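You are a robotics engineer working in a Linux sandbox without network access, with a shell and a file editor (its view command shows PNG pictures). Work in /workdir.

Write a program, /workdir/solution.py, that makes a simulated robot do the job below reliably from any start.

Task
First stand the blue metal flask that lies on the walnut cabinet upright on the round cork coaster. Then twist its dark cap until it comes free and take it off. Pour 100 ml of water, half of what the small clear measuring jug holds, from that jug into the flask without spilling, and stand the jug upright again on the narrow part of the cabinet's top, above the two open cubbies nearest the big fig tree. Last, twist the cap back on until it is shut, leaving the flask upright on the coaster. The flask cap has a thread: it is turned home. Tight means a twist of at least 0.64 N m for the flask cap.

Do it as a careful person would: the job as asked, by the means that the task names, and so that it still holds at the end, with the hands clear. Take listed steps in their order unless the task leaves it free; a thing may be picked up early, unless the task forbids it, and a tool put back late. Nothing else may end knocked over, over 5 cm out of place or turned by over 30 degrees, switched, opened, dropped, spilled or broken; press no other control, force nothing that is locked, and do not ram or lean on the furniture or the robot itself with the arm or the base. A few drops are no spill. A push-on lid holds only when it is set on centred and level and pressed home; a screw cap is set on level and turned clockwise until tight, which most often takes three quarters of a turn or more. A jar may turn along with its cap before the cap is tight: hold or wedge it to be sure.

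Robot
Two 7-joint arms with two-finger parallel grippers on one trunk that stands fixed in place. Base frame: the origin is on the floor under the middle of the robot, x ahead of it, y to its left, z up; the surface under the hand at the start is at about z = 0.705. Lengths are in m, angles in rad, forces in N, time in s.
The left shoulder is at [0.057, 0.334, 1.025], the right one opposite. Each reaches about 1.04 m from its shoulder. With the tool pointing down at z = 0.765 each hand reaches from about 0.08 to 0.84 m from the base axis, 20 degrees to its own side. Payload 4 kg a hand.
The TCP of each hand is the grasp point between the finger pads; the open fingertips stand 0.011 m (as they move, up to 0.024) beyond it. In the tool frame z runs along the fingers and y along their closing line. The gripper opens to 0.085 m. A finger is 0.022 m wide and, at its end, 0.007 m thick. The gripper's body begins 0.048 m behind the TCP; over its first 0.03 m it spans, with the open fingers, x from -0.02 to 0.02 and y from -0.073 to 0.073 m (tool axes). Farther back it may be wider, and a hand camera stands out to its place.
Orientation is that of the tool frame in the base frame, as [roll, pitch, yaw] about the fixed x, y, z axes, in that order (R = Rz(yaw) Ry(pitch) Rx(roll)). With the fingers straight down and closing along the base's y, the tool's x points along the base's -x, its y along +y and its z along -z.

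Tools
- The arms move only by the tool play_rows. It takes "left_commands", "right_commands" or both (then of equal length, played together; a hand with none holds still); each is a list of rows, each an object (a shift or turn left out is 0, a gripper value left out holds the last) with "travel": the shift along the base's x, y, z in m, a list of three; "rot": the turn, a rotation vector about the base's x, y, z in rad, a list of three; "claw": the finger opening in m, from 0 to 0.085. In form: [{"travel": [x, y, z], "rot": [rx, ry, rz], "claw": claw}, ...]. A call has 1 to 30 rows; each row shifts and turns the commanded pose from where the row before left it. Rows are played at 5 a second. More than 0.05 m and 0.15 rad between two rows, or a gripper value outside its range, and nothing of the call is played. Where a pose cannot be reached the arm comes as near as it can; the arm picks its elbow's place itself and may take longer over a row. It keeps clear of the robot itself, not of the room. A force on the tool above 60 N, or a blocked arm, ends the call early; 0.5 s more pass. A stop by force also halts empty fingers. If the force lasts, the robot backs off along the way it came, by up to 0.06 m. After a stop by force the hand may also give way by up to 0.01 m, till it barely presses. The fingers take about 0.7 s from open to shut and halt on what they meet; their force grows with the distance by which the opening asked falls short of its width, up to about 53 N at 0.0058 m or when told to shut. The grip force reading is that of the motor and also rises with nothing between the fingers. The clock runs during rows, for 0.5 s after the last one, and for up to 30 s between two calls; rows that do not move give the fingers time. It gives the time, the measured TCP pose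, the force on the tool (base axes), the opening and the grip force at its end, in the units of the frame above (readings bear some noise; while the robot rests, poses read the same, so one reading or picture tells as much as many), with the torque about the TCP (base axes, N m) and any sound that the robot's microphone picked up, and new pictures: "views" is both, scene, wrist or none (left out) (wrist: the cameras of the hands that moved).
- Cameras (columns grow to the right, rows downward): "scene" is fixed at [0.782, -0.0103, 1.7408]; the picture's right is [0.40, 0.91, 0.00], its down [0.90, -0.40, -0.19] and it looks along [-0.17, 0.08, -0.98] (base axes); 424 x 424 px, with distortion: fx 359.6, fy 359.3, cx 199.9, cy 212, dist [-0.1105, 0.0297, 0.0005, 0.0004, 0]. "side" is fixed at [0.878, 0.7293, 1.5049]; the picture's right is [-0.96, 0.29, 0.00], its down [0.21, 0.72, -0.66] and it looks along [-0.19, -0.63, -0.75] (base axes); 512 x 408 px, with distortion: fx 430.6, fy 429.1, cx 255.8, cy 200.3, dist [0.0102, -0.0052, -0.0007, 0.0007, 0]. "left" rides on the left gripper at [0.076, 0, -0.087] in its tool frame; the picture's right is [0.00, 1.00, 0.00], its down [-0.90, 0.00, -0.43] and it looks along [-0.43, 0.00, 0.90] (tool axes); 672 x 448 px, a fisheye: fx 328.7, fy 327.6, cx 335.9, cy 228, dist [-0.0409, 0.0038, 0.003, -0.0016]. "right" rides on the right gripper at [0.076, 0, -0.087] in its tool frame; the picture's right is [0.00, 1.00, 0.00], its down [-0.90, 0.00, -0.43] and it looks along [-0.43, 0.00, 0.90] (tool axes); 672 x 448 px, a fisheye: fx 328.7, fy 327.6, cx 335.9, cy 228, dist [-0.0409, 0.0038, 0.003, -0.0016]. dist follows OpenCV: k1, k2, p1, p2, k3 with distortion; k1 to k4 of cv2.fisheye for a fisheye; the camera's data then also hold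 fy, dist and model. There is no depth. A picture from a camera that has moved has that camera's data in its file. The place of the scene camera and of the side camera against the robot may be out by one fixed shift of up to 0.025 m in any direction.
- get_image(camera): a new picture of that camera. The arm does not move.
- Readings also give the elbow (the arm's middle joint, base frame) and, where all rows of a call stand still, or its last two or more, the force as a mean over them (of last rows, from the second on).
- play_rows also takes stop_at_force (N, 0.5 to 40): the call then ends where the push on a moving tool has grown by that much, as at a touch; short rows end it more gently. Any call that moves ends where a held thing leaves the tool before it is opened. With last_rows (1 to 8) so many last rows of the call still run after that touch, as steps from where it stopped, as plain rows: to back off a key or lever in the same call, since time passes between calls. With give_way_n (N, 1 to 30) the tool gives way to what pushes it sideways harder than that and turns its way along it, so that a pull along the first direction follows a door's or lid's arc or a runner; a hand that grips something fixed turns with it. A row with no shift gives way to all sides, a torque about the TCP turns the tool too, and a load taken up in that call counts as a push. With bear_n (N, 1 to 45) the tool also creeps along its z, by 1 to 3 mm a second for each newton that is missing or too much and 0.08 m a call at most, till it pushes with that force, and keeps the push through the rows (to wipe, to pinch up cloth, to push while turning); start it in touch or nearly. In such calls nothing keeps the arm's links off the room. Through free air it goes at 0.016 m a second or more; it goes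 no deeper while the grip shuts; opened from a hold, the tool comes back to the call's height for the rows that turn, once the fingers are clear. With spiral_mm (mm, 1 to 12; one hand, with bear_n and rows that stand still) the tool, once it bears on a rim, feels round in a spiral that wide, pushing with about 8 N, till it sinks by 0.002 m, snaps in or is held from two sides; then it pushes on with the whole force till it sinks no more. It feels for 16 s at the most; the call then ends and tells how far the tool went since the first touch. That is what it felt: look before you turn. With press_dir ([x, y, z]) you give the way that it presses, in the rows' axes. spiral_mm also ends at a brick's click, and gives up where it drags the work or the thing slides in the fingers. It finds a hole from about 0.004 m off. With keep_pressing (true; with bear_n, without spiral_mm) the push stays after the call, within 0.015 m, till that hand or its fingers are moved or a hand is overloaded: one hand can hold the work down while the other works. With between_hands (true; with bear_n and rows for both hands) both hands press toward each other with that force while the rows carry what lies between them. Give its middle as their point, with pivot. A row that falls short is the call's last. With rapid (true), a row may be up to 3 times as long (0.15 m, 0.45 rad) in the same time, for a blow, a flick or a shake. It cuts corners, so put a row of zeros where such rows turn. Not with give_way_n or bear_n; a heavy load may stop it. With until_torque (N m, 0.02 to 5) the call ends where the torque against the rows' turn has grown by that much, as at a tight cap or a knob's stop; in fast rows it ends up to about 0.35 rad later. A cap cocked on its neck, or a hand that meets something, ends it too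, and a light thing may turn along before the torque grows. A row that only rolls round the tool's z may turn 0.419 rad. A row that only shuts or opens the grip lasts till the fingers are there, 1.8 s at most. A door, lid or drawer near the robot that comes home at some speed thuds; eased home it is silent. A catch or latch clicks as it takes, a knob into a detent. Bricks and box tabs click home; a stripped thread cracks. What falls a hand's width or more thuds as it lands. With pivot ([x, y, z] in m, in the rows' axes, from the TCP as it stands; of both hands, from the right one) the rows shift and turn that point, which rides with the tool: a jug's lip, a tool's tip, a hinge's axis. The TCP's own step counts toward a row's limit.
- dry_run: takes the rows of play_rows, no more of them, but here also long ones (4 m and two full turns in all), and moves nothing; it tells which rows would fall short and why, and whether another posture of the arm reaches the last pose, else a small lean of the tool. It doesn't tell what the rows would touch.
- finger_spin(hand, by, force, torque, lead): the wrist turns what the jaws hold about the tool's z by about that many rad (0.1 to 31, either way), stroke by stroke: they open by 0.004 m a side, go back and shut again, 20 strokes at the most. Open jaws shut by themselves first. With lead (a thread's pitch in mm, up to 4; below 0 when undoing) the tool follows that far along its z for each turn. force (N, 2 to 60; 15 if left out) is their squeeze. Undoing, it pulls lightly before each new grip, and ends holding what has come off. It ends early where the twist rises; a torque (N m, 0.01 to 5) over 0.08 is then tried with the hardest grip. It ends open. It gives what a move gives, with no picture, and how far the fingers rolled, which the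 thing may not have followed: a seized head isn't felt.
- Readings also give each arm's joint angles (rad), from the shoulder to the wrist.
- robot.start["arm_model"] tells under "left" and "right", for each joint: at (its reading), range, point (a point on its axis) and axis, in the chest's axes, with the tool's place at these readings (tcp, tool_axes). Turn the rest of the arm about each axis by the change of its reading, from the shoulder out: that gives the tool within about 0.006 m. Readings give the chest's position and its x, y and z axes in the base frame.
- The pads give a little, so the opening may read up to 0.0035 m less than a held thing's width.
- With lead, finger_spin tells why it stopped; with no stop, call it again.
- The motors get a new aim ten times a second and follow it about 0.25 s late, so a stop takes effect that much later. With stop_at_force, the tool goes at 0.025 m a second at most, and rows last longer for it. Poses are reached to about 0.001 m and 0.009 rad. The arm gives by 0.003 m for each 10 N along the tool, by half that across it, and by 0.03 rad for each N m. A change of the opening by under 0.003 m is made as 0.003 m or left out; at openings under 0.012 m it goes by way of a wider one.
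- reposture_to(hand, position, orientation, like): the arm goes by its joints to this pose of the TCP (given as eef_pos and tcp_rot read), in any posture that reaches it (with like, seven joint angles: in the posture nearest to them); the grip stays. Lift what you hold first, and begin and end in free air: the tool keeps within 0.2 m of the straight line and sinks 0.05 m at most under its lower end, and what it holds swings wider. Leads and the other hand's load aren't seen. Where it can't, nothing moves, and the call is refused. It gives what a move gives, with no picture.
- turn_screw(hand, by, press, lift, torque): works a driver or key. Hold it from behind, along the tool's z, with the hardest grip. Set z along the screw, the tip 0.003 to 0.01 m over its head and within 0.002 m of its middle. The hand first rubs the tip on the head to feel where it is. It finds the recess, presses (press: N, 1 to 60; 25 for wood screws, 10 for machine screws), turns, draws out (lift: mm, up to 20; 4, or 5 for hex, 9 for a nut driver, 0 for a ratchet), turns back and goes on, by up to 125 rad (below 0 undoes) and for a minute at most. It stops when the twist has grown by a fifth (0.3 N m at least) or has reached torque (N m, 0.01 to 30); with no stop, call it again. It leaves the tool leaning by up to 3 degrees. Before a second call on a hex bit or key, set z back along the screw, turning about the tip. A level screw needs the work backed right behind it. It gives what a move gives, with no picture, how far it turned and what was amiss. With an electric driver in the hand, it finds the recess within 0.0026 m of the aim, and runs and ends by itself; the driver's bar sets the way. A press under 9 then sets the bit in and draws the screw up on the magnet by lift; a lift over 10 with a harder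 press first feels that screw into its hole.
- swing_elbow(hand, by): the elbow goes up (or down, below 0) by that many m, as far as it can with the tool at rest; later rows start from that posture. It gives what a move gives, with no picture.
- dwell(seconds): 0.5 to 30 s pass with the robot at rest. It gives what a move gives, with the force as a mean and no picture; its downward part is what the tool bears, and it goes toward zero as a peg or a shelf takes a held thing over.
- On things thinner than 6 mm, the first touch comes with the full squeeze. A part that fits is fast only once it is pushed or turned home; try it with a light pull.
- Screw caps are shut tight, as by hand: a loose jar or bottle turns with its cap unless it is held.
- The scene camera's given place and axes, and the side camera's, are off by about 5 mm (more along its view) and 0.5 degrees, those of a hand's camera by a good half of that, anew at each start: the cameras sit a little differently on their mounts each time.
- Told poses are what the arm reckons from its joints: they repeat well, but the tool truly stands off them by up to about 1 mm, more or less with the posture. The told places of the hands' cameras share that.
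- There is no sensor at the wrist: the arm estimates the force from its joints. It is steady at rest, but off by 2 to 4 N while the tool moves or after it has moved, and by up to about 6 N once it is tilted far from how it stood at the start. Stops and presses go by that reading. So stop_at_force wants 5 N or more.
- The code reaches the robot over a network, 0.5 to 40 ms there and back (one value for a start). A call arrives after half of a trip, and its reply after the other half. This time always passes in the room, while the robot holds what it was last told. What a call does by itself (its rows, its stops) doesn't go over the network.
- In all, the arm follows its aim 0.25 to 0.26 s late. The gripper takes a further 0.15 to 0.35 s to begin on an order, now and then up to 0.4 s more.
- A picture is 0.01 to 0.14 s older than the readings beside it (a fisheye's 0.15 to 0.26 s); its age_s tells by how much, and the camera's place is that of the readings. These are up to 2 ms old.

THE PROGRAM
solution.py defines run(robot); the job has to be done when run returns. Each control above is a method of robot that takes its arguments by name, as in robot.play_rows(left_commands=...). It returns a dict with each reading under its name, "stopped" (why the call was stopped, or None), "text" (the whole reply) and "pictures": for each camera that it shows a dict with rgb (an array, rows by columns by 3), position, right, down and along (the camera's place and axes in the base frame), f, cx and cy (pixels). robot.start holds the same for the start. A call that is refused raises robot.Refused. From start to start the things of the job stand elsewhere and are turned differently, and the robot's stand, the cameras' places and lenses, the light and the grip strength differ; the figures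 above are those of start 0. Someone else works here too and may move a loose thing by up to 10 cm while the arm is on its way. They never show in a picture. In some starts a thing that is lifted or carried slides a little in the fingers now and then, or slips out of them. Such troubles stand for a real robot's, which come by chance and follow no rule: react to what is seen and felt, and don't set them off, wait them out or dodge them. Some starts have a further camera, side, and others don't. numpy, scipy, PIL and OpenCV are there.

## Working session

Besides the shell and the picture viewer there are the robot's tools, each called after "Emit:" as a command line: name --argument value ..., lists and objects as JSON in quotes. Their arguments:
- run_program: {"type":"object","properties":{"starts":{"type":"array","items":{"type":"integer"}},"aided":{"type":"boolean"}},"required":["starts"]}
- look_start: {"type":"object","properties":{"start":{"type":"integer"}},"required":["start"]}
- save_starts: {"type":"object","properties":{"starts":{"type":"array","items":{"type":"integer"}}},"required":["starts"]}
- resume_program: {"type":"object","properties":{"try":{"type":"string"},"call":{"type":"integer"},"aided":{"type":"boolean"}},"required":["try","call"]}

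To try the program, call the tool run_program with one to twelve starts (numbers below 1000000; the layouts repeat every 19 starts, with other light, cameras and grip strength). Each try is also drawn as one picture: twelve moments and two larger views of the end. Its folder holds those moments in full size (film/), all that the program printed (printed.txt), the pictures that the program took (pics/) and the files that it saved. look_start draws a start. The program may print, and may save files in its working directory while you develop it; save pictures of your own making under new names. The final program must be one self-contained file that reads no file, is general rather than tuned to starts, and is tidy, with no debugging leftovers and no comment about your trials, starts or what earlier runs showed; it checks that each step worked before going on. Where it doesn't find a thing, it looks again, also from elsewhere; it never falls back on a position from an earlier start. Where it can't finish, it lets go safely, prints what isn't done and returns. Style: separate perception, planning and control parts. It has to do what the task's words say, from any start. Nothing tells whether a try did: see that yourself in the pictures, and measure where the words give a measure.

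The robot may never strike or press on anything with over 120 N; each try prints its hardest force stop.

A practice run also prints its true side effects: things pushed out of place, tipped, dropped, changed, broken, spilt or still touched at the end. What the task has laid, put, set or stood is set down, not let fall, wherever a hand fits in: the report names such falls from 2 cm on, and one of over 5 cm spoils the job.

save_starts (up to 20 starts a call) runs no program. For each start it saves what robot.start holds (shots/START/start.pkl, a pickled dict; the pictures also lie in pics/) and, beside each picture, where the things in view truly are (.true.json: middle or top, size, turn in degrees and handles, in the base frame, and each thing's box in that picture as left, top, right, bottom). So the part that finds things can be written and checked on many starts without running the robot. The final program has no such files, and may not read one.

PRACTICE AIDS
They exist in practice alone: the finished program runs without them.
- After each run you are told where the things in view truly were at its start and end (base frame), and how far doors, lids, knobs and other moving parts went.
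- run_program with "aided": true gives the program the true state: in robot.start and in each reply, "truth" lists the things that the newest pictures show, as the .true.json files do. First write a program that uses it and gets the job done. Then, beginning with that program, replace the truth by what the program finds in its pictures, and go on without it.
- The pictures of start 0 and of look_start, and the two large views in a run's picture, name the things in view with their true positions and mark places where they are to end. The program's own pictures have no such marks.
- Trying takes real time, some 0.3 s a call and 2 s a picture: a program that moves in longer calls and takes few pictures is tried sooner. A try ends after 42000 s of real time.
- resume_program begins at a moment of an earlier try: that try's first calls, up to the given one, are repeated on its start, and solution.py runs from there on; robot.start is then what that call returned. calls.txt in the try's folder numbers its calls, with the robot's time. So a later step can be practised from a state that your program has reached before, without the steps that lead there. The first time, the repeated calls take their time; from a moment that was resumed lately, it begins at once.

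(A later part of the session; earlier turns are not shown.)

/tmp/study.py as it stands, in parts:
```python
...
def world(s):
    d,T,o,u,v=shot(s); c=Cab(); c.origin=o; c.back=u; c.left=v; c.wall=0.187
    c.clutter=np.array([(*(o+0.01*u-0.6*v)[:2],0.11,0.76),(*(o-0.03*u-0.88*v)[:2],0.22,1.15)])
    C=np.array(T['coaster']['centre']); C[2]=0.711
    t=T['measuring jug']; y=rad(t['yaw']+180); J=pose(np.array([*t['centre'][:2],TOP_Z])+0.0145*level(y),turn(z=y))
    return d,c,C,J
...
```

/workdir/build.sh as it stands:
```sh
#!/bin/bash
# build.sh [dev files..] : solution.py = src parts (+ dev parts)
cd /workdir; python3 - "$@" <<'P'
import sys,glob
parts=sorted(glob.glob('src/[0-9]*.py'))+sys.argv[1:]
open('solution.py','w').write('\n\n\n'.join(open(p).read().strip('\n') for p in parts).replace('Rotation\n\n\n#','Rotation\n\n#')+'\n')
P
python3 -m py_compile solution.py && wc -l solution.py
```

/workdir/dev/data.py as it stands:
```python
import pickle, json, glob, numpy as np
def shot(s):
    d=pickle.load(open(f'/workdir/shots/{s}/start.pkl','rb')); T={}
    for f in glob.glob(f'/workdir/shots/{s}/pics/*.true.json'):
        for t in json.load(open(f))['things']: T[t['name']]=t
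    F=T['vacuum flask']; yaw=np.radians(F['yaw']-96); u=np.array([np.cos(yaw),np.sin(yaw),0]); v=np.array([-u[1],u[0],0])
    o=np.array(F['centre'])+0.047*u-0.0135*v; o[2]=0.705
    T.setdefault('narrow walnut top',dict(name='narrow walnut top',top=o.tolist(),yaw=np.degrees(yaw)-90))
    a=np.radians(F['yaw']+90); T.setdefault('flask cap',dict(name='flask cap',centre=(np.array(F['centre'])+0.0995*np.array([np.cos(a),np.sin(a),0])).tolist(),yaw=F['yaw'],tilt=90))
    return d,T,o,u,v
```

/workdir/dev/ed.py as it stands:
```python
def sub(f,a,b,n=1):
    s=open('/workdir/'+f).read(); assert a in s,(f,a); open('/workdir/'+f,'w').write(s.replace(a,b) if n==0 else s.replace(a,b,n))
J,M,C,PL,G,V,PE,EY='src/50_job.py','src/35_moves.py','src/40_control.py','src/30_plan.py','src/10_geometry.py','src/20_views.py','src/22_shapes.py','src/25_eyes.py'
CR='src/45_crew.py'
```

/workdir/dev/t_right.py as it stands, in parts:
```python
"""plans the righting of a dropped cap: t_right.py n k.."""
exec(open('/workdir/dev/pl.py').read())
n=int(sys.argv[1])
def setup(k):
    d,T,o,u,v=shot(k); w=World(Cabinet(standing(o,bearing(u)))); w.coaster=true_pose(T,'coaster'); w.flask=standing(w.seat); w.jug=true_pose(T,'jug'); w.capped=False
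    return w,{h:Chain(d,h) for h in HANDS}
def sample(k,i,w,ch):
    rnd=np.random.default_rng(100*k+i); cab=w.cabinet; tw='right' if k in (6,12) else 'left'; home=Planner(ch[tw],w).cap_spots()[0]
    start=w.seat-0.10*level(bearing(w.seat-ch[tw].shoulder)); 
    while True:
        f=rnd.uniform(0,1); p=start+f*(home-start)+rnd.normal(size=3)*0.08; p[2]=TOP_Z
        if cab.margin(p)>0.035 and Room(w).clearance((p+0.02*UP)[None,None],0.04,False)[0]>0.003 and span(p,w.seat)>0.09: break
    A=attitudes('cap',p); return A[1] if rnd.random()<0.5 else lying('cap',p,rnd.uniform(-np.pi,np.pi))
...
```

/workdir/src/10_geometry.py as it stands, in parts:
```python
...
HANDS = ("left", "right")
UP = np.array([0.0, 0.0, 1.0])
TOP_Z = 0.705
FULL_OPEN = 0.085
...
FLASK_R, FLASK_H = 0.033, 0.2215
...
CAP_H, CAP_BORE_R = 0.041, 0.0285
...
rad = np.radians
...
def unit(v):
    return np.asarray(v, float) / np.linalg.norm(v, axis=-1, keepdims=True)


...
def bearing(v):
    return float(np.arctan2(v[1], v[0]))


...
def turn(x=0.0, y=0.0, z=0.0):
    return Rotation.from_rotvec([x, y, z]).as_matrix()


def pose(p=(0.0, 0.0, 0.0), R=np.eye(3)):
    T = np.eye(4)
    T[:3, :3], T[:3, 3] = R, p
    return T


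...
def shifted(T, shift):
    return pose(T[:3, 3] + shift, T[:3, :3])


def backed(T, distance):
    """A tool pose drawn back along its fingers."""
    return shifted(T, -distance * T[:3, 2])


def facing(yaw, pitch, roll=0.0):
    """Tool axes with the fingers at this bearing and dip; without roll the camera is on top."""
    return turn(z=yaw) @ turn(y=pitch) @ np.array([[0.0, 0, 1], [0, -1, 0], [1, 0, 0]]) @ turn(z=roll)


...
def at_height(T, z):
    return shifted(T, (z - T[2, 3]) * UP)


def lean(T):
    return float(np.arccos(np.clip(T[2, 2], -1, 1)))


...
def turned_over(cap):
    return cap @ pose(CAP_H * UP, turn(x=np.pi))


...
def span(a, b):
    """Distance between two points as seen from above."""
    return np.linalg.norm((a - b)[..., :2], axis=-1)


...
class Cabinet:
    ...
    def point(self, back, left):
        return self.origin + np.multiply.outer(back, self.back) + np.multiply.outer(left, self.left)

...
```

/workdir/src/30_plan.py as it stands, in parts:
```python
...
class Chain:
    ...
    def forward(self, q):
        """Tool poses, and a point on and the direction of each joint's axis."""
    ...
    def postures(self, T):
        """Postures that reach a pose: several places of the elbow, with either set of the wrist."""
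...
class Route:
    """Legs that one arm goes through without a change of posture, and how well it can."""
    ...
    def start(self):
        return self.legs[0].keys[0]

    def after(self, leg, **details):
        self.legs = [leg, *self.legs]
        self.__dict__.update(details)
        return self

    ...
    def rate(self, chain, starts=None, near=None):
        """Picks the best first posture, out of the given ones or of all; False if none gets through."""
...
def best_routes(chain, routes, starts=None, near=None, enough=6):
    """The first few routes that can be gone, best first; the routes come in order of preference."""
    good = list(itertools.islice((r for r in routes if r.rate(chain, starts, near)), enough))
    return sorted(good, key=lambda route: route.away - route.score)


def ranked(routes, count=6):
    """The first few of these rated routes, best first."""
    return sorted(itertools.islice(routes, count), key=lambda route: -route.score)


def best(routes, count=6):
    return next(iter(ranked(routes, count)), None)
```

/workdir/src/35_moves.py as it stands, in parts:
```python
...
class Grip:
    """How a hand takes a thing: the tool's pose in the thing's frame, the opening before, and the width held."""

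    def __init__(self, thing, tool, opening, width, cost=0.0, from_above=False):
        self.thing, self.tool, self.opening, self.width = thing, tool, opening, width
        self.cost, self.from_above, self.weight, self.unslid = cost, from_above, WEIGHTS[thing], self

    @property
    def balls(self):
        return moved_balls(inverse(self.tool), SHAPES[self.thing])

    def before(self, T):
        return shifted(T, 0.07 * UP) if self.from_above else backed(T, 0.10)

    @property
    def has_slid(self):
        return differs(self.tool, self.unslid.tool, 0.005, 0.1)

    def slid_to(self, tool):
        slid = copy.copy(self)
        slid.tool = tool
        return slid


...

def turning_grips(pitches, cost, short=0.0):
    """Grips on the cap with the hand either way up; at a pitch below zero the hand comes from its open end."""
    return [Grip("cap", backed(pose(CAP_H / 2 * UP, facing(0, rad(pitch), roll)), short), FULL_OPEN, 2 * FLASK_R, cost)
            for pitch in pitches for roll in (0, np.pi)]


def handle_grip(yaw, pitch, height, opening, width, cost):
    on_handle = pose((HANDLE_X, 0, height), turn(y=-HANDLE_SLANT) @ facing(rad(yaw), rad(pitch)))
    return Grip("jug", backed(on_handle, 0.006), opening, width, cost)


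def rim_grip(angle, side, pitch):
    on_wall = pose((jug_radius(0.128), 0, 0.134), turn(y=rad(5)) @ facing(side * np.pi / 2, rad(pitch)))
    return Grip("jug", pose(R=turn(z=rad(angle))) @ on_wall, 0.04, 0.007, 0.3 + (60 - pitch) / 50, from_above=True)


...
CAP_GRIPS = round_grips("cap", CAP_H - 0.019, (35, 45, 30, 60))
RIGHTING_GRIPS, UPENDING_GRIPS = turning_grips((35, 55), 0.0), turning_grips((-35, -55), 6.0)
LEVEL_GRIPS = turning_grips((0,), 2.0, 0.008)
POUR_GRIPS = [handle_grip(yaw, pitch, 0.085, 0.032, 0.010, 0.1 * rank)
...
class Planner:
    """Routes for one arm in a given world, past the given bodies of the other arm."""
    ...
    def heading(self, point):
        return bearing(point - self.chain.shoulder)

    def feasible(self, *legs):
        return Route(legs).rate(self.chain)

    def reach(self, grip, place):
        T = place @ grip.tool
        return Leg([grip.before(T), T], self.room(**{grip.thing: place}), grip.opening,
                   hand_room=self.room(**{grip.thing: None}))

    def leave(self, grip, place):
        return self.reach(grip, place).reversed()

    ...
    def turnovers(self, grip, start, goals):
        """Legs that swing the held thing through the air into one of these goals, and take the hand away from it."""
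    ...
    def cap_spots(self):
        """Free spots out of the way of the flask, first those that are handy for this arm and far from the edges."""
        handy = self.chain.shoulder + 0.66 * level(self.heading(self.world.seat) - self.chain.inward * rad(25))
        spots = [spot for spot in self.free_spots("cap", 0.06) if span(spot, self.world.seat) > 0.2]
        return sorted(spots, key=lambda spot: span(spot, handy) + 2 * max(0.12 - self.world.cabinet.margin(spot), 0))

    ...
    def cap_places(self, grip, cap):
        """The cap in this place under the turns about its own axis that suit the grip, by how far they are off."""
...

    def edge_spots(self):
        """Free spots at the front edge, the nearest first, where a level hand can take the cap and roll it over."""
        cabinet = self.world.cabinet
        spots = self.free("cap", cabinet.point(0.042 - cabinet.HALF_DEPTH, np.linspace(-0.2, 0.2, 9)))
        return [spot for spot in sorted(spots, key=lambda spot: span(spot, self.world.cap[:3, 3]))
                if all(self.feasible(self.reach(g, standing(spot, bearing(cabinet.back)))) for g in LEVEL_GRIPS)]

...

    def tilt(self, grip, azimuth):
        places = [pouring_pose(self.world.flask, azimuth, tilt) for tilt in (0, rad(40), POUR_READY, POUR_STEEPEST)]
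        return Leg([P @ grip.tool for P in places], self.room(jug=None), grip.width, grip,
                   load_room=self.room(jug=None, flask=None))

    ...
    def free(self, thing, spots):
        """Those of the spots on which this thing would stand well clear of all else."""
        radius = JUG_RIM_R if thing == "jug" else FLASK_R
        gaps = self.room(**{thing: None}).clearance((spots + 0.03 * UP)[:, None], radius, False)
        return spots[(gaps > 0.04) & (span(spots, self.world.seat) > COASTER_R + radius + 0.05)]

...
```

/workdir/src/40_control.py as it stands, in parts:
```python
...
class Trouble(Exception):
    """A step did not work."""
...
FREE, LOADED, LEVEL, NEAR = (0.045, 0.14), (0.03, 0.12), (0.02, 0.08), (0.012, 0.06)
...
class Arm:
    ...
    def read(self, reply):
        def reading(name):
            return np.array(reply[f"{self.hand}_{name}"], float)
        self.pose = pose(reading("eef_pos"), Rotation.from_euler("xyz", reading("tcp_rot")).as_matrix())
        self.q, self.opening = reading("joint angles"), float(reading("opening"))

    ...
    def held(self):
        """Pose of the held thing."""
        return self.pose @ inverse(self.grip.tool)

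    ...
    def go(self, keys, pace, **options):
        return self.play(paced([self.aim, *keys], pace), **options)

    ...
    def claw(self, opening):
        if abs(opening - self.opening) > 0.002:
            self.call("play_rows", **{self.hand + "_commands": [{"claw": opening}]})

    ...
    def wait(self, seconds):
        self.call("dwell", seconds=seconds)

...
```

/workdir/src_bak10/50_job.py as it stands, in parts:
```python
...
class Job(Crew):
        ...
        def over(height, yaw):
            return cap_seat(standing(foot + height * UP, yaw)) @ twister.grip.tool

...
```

```bash
cd /workdir && cat > /tmp/e4.py <<'P'
exec(open('/workdir/dev/ed.py').read())
a=open('/workdir/'+M).read()
i,j=a.index('    def edge_spots('),a.index('    def tilt(')
a=a[:i]+'''    def cap_swings(self, cap, grips, ends):
        """Take the cap from this place and swing it over into one of these."""
        for grip in grips:
            for turned, place in self.cap_places(grip, cap):
                take = self.reach(grip, place)
                if self.feasible(take):
                    moves = self.turnovers(grip, place, (pair for end in ends for pair in self.cap_places(grip, end)))
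                    routes = (route.after(take, cost=route.cost + 0.5 * turned) for route in moves)
                    yield from best_routes(self.chain, routes, enough=2)

    def cap_turns(self):
        """Take a cap that has tipped over and stand it upright.

        Failing that, stand it upside down at the front edge: there a level hand can take it and roll it over.
        """
        cap, cabinet = self.world.cap, self.world.cabinet
        spots = self.free("cap", cabinet.point(0.042 - cabinet.HALF_DEPTH, np.linspace(-0.2, 0.2, 9)))
        edge = [pose(spot) for spot in sorted(spots, key=lambda spot: span(spot, cap[:3, 3]))]
        yield from self.cap_swings(cap, RIGHTING_GRIPS, [pose(spot) for spot in self.cap_spots()[:5]])
        yield from self.cap_swings(cap, LEVEL_GRIPS, edge)
        rolls = filter(None, (best(self.cap_swings(turned_over(end), LEVEL_GRIPS, [end])) for end in edge))
        yield from self.cap_swings(cap, UPENDING_GRIPS, [turned_over(roll.goal) for roll in ranked(rolls, len(edge))])

'''+a[j:]
open('/workdir/'+M,'w').write(a)
sub(M,'def turning_grips(pitches, cost, short=0.0):','def turning_grips(pitches, cost, short=0.003):')
sub(M,'turning_grips((-35, -55), 6.0)','turning_grips((-35, -55, -70), 6.0)')
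P
python3 /tmp/e4.py; ./build.sh;  awk 'length>120{print FILENAME": "FNR}' src/*.py; export OMP_NUM_THREADS=1; time (timeout 560 python3 dev/t_right.py 6 $(seq 0 2 18) > /tmp/r1.txt 2>&1 & timeout 560 python3 dev/t_right.py 6 $(seq 1 2 18) > /tmp/r2.txt 2>&1; wait); cat /tmp/r1.txt /tmp/r2.txt | sort -n | grep -E "FAIL|LOOP|^12|^6|^7| [0-9][0-9]s"
```

```text
2453 solution.py
0.5 down      uv -0.08 -0.08 dflask 0.09: FAIL 3s
3.1 side  -24 uv 0.01 0.10 dflask 0.41: l-35(3.1) l-0(2.7) 14s
3.2 down      uv -0.14 -0.17 dflask 0.13: l-35(3.3) l-0(2.7) 15s
3.3 down      uv 0.05 -0.04 dflask 0.30: l-35(3.3) l-0(2.7) 15s
6.0 down      uv -0.23 -0.47 dflask 0.41: l-35(3.2) l-0(2.9) 6s
6.1 side   36 uv -0.17 -0.44 dflask 0.35: r-0(3.1) 3s
6.2 side  -18 uv -0.06 -0.17 dflask 0.13: FAIL 2s
6.3 down      uv 0.05 -0.30 dflask 0.12: FAIL 2s
6.4 side  153 uv -0.25 -0.37 dflask 0.36: l+35(3.2) 0s
6.5 down      uv -0.18 -0.46 dflask 0.37: r-35(3.2) r-0(3.1) 6s
7.0 side   73 uv -0.00 0.12 dflask 0.29: l-0(2.3) 3s
7.1 side  -72 uv -0.12 0.19 dflask 0.34: l+35(3.2) 1s
7.2 down      uv 0.01 0.08 dflask 0.26: l-35(3.3) r-0(3.1) 6s
7.3 side  144 uv -0.14 0.01 dflask 0.16: l+35(3.2) 1s
7.4 side  160 uv -0.08 -0.03 dflask 0.12: l+35(3.2) 2s
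7.5 side  131 uv -0.08 0.06 dflask 0.21: l+35(3.2) 1s
8.4 down      uv -0.13 0.25 dflask 0.49: r-35(2.3) r-0(3.1) 11s
8.5 down      uv 0.10 0.11 dflask 0.38: FAIL 4s
9.2 down      uv -0.03 0.04 dflask 0.17: l-35(3.3) l-0(3.1) 10s
9.3 down      uv -0.12 0.17 dflask 0.33: r-35(3.3) r-0(3.1) 10s
9.4 down      uv -0.04 -0.04 dflask 0.11: r-35(3.3) r-0(3.1) 10s
9.5 down      uv 0.01 0.20 dflask 0.31: l-35(3.3) l-0(3.1) 10s
10.3 side   80 uv -0.02 -0.15 dflask 0.12: FAIL 4s
11.0 down      uv 0.01 0.06 dflask 0.17: l-35(3.3) r-0(2.4) 13s
11.2 down      uv -0.06 0.10 dflask 0.22: l-35(3.3) r-0(2.4) 13s
11.4 down      uv -0.05 -0.03 dflask 0.11: l-35(3.3) r-0(2.4) 13s
12.0 side   93 uv -0.31 -0.53 dflask 0.56: l+35(3.0) 1s
12.1 down      uv -0.17 -0.46 dflask 0.42: FAIL 2s
12.2 side -104 uv -0.06 -0.04 dflask 0.14: l-0(1.8) 2s
12.3 side   63 uv -0.42 -0.55 dflask 0.66: l+35(3.0) 1s
12.4 down      uv -0.49 -0.53 dflask 0.70: FAIL 2s
12.5 side -115 uv -0.37 -0.44 dflask 0.55: r+35(3.1) 6s
17.2 down      uv -0.02 0.17 dflask 0.29: l-35(3.3) r-0(2.4) 13s
17.4 down      uv 0.06 -0.03 dflask 0.09: FAIL 6s
17.5 side  -17 uv 0.05 -0.02 dflask 0.11: FAIL 7s
real	4m44.367s
user	8m23.021s
sys	0m0.122s
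```

```bash
cd /workdir && cat > /tmp/d3.py <<'P'
import sys; sys.argv=['x','0']; __name__='m'
exec(open('/workdir/dev/t_right.py').read())
for k in (8,12,0,17):
    w,ch=setup(k); cab=w.cabinet; w.cap=sample(k,0,w,ch)
    for h in HANDS:
        p=Planner(ch[h],w); print(k,h)
        for spot in p.free('cap',cab.point(0.042 - cab.HALF_DEPTH, np.linspace(-0.2, 0.2, 5))):
            print('   v %.2f head %.0f d %.2f'%((spot-cab.origin)@cab.left,np.degrees(p.heading(spot)-bearing(cab.back)),span(spot,ch[h].shoulder)),end=' ')
            for g in LEVEL_GRIPS:
                P=p.cap_places(g,turned_over(pose(spot)))[0][1]; goal=p.cap_places(g,pose(spot))[0][1]
                r0=Route([p.reach(g,P)]); ok=r0.rate(ch[h]); print('| take',ok and r0.postures[-1].round(1),'leave',int(p.feasible(p.leave(g,goal))),end=' ')
                for r in list(p.turnovers(g,P,[(0,goal)]))[2:4]:
                    r.after(p.reach(g,P)); print(''.join(str(int(Route(r.legs[:n]).rate(ch[h]))) for n in range(1,6)),end=' ')
            print()
P
python3 /tmp/d3.py
```

```text
8 left
   v -0.10 head -23 d 0.66 | take [ 0.8  1.5  0.1  1.7  2.3  1.6 -0.2] leave 1 11110 11110 | take [ 0.8  1.5  0.1  1.7 -0.8 -1.6 -0.2] leave 1 11110 11110 
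   v 0.00 head -15 d 0.63 | take [ 0.9  1.6  0.4  1.9  2.3  1.5 -0.6] leave 1 11110 11000 | take [0.9 1.6 0.4 1.9 2.3 1.5 2.6] leave 1 11110 11000 
   v 0.10 head -6 d 0.61 | take [ 0.8  1.8  0.6  2.   2.4  1.5 -0.9] leave 1 11110 11000 | take [0.8 1.8 0.6 2.  2.4 1.5 2.3] leave 1 11110 11000 
   v 0.20 head 4 d 0.61 | take [-0.7  1.8 -0.6  2.  -2.4  1.6  0.9] leave 1 11000 11000 | take [-0.7  1.8 -0.6  2.  -2.4  1.6 -2.3] leave 1 11000 11000 
8 right
   v -0.10 head 33 d 0.72 | take [1.  1.6 0.1 1.4 2.1 1.4 0.1] leave 1 11111 11110 | take [ 1.   1.6  0.1  1.4 -1.  -1.4  0.1] leave 1 11111 11110 
   v 0.00 head 40 d 0.78 | take [1.1 1.6 0.1 1.  2.  1.3 0.4] leave 1 11111 11111 | take [ 1.1  1.6  0.1  1.  -1.2 -1.3  0.4] leave 1 11111 11111 
   v 0.10 head 45 d 0.85 | take [ 1.1  1.9  0.   0.3 -1.3 -1.2 -2.2] leave 1 11111 11111 | take [ 1.1  1.9  0.   0.3 -1.3 -1.2  0.9] leave 1 11111 11111 
   v 0.20 head 49 d 0.92 | take False leave 0 | take False leave 0 
12 left
   v -0.00 head -8 d 0.49 | take [ 0.2  1.9  0.4  2.2  2.1  1.7 -1. ] leave 1 10000 10000 | take [0.2 1.9 0.4 2.2 2.1 1.7 2.1] leave 1 10000 10000 
   v 0.10 head 3 d 0.49 | take False leave 0 | take False leave 0 
   v 0.20 head 15 d 0.50 | take [-2.   1.9 -0.5  2.1 -2.   1.5  0.9] leave 1 11000 11110 | take [-2.   1.9 -0.5  2.1 -2.   1.5 -2.2] leave 1 11000 11110 
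12 right
   v -0.00 head 22 d 1.03 | take False leave 0 | take False leave 0 
   v 0.10 head 27 d 1.08 | take False leave 0 | take False leave 0 
   v 0.20 head 32 d 1.12 | take False leave 0 | take False leave 0 
0 left
   v 0.00 head -15 d 0.63 | take [ 0.9  1.6  0.4  1.9  2.3  1.5 -0.6] leave 1 11110 11000 | take [0.9 1.6 0.4 1.9 2.3 1.5 2.6] leave 1 11110 11000 
   v 0.10 head -6 d 0.61 | take [ 0.8  1.8  0.6  2.   2.4  1.5 -0.9] leave 1 11110 11000 | take [0.8 1.8 0.6 2.  2.4 1.5 2.3] leave 1 11110 11000 
   v 0.20 head 4 d 0.61 | take [-0.7  1.8 -0.6  2.  -2.4  1.6  0.9] leave 1 11000 11000 | take [-0.7  1.8 -0.6  2.  -2.4  1.6 -2.3] leave 1 11000 11000 
0 right
   v 0.00 head 40 d 0.78 | take [1.1 1.6 0.1 1.  2.  1.3 0.4] leave 1 11111 11111 | take [ 1.1  1.6  0.1  1.  -1.2 -1.3  0.4] leave 1 11111 11111 
   v 0.10 head 45 d 0.85 | take [ 1.1  1.9  0.   0.3 -1.3 -1.2 -2.2] leave 1 11111 11111 | take [ 1.1  1.9  0.   0.3 -1.3 -1.2  0.9] leave 1 11111 11111 
   v 0.20 head 49 d 0.92 | take False leave 0 | take False leave 0 
17 left
   v -0.20 head -31 d 0.70 | take [1.  1.5 0.1 1.5 2.2 1.4 0.1] leave 1 11110 11111 | take [ 1.   1.5  0.1  1.5 -1.  -1.4  0.1] leave 1 11110 11111 
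   v -0.10 head -23 d 0.66 | take [ 0.8  1.5  0.1  1.7  2.3  1.6 -0.2] leave 1 11110 11110 | take [ 0.8  1.5  0.1  1.7 -0.8 -1.6 -0.2] leave 1 11110 11110 
   v 0.00 head -15 d 0.63 | take [ 0.9  1.6  0.4  1.9  2.3  1.5 -0.6] leave 1 11110 11000 | take [0.9 1.6 0.4 1.9 2.3 1.5 2.6] leave 1 11110 11000 
   v 0.10 head -6 d 0.61 | take [ 0.8  1.8  0.6  2.   2.4  1.5 -0.9] leave 1 11110 11000 | take [0.8 1.8 0.6 2.  2.4 1.5 2.3] leave 1 11110 11000 
   v 0.20 head 4 d 0.61 | take [-0.7  1.8 -0.6  2.  -2.4  1.6  0.9] leave 1 11000 11000 | take [-0.7  1.8 -0.6  2.  -2.4  1.6 -2.3] leave 1 11000 11000 
17 right
   v -0.20 head 26 d 0.67 | take [ 0.9  1.5  0.1  1.6  2.3  1.5 -0.1] leave 1 11110 11110 | take [ 0.9  1.5  0.1  1.6 -0.9 -1.5 -0.1] leave 1 11110 11110 
   v -0.10 head 33 d 0.72 | take [1.  1.6 0.1 1.4 2.1 1.4 0.1] leave 1 11111 11110 | take [ 1.   1.6  0.1  1.4 -1.  -1.4  0.1] leave 1 11111 11110 
   v 0.00 head 40 d 0.78 | take [1.1 1.6 0.1 1.  2.  1.3 0.4] leave 1 11111 11111 | take [ 1.1  1.6  0.1  1.  -1.2 -1.3  0.4] leave 1 11111 11111 
   v 0.10 head 45 d 0.85 | take [ 1.1  1.9  0.   0.3 -1.3 -1.2 -2.2] leave 1 11111 11111 | take [ 1.1  1.9  0.   0.3 -1.3 -1.2  0.9] leave 1 11111 11111 
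   v 0.20 head 49 d 0.92 | take False leave 0 | take False leave 0 
```

```bash
cd /workdir && cat > /tmp/e5.py <<'P'
exec(open('/workdir/dev/ed.py').read())
sub(M,'''    """How a hand takes a thing: the tool's pose in the thing's frame, the opening before, and the width held."""

    def __init__(self, thing, tool, opening, width, cost=0.0, from_above=False):''','''    """How a hand takes a thing: the tool's pose in the thing's frame, the opening before, and the width held.

    approach tells from how far back along its fingers, and from how much higher, the hand comes.
    """

    def __init__(self, thing, tool, opening, width, cost=0.0, approach=(0.10, 0.0)):''')
sub(M,'self.cost, self.from_above, self.weight, self.unslid = cost, from_above,','self.cost, self.approach, self.weight, self.unslid = cost, approach,')
sub(M,'return shifted(T, 0.07 * UP) if self.from_above else backed(T, 0.10)','return shifted(backed(T, self.approach[0]), self.approach[1] * UP)')
sub(M,'0.3 + (60 - pitch) / 50, from_above=True)','0.3 + (60 - pitch) / 50, (0.0, 0.07))')
a=open('/workdir/'+M).read()
i,j=a.index('def turning_grips('),a.index('def handle_grip(')
a=a[:i]+'''def turning_grips(pitches, cost, short=0.003, approach=(0.10, 0.0)):
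    """Grips on the cap with the hand either way up; at a pitch below zero the hand comes from its open end."""
    tools = (pose(CAP_H / 2 * UP, facing(0, rad(pitch), roll)) for pitch in pitches for roll in (0, np.pi))
    return [Grip("cap", backed(tool, short), FULL_OPEN, 2 * FLASK_R, cost, approach) for tool in tools]


'''+a[j:]
open('/workdir/'+M,'w').write(a)
sub(M,'turning_grips((0,), 2.0, 0.008)','turning_grips((0,), 2.0, 0.008, (0.04, 0.055))')
P
python3 /tmp/e5.py; grep -n from_above -r src dev | head; ./build.sh;  awk 'length>120{print FILENAME": "FNR}' src/*.py; export OMP_NUM_THREADS=1; time (timeout 560 python3 dev/t_right.py 6 $(seq 0 2 18) > /tmp/r1.txt 2>&1 & timeout 560 python3 dev/t_right.py 6 $(seq 1 2 18) > /tmp/r2.txt 2>&1; wait); cat /tmp/r1.txt /tmp/r2.txt | sort -n | grep -E "FAIL|LOOP|^12|^6|^8| [0-9][0-9]s"
```

```text
dev/study.py:32:        L+=' | %s '%tag+('%.1f %s'%(st[0].score,'rim' if st[0].grip.from_above else 'h%.0f'%D(bearing(st[0].grip.tool[:3,2]))) if st else 'NONE')+' (%.0fs)'%(time.time()-t0); t0=time.time()
2456 solution.py
6.0 down      uv -0.23 -0.47 dflask 0.41: l-35(3.2) l-0(3.2) 7s
6.1 side   36 uv -0.17 -0.44 dflask 0.35: r-0(3.1) 3s
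6.2 side  -18 uv -0.06 -0.17 dflask 0.13: FAIL 2s
6.3 down      uv 0.05 -0.30 dflask 0.12: FAIL 2s
6.4 side  153 uv -0.25 -0.37 dflask 0.36: l+35(3.2) 1s
6.5 down      uv -0.18 -0.46 dflask 0.37: r-35(3.2) r-0(3.1) 6s
8.0 side   11 uv -0.10 -0.07 dflask 0.17: l-0(2.6) 2s
8.1 side  -48 uv -0.04 0.16 dflask 0.40: l-0(2.2) 1s
8.2 side  -63 uv -0.08 0.01 dflask 0.24: l-0(2.8) 1s
8.3 side -102 uv -0.11 -0.05 dflask 0.19: l+35(3.1) 2s
8.4 down      uv -0.13 0.25 dflask 0.49: l-35(2.9) r-0(3.1) 8s
8.5 down      uv 0.10 0.11 dflask 0.38: l-35(3.0) r-0(3.1) 8s
10.3 side   80 uv -0.02 -0.15 dflask 0.12: FAIL 3s
11.0 down      uv 0.01 0.06 dflask 0.17: l-35(3.3) l-0(2.8) 10s
11.2 down      uv -0.06 0.10 dflask 0.22: l-35(3.3) l-0(2.8) 10s
12.0 side   93 uv -0.31 -0.53 dflask 0.56: l+35(3.0) 0s
12.1 down      uv -0.17 -0.46 dflask 0.42: l-35(3.1) l-0(1.8) 4s
12.2 side -104 uv -0.06 -0.04 dflask 0.14: l-0(1.8) 3s
12.3 side   63 uv -0.42 -0.55 dflask 0.66: l+35(3.0) 1s
12.4 down      uv -0.49 -0.53 dflask 0.70: l-55(2.6) l-0(1.8) 5s
12.5 side -115 uv -0.37 -0.44 dflask 0.55: r+35(3.1) 8s
17.2 down      uv -0.02 0.17 dflask 0.29: l-35(3.3) l-0(2.8) 10s
17.4 down      uv 0.06 -0.03 dflask 0.09: l-55(3.1) r-0(3.1) 10s
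17.5 side  -17 uv 0.05 -0.02 dflask 0.11: l-55(3.0) r-0(3.1) 10s
real	3m36.355s
user	6m42.286s
sys	0m0.173s
```

```bash
cd /workdir && cat > dev/tumble.py <<'P'
# ---- development only: no pouring; the cap is dropped askew after it has come off ----
class Job(Job):
    def __init__(s,robot):
        super().__init__(robot); seed=int(np.asarray(robot.start['pictures']['scene']['rgb'],np.int64).sum()%100000) if robot.start['pictures']['scene'] else 5
        s.rnd=np.random.default_rng(seed); s.dropped=False
    def gauge(s): return None
    def pour(s): s.pourings+=1; s.poured=100.0
    def jug_is_away(s): return True
    def set_down(s,arm,goal):
        if arm.grip.thing=='cap' and not s.dropped:
            s.dropped=True; T=arm.aim; over=s.rnd.random()<0.6
            sign=-np.sign(arm.q[6])*np.sign(arm.chain.forward(arm.q[None])[2][0,6]@T[:3,2])
            keys=[T@pose(R=turn(z=sign*f*(np.pi if over else rad(120)))) for f in (0.25,0.5,0.75,1)]
            arm.go(keys,LOADED)
            if over: arm.go([pose(arm.aim[:3,3],turn(*rad(25)*unit(np.cross(T[:3,2],UP)))@arm.aim[:3,:3])],LOADED)
            arm.go([at_height(arm.aim,TOP_Z+(0.095 if over else 0.085))],NEAR)
            print('FAKE drop at tilt %.0f'%np.degrees(lean(arm.held))); arm.claw(0.085); arm.grip=None; arm.wait(1.5)
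            raise Trouble('the cap slipped out')
        return super().set_down(arm,goal)
P
./build.sh dev/aided.py dev/tumble.py; sed -i 's#+\[./workdir/dev/aided.py.\]:#+["/workdir/dev/aided.py"]+__import__("os").environ.get("EXTRA","").split():#' dev/mock.py; sed -n 5p dev/mock.py; EXTRA=/workdir/dev/tumble.py LIMIT=200 python3 dev/mock.py 2 2>&1 | tail -3
```

```text
2575 solution.py
for f in sorted(glob.glob('/workdir/src/[0-9]*.py'))+["/workdir/dev/aided.py"]+__import__("os").environ.get("EXTRA","").split(): exec(compile(open(f).read(),f,'exec'))
2 BADCAP jug -0.15 -0.45 sim 837 real 48 repo 8 meaN shaN star oper  ['FAKE drop at tilt 76', 'Trouble: the cap slipped out.', 'Trouble: the cap could not be gripped.', 'Trouble: the cap could not be gripped.', 'Trouble: the cap could not be gripped.', 'Trouble: the cap could not be gripped.', 'Trouble: the cap could not be gripped.', 'Trouble: the cap could not be gripped.', 'Trouble: the cap could not be gripped.', 'Trouble: the cap could not be gripped.', 'Trouble: the cap could not be gripped.', 'Trouble: the cap could not be gripped.', 'Trouble: the cap could not be gripped.', 'Not done: pour 100 ml into it; stand the jug on the narrow top; shut the flask again.']
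```

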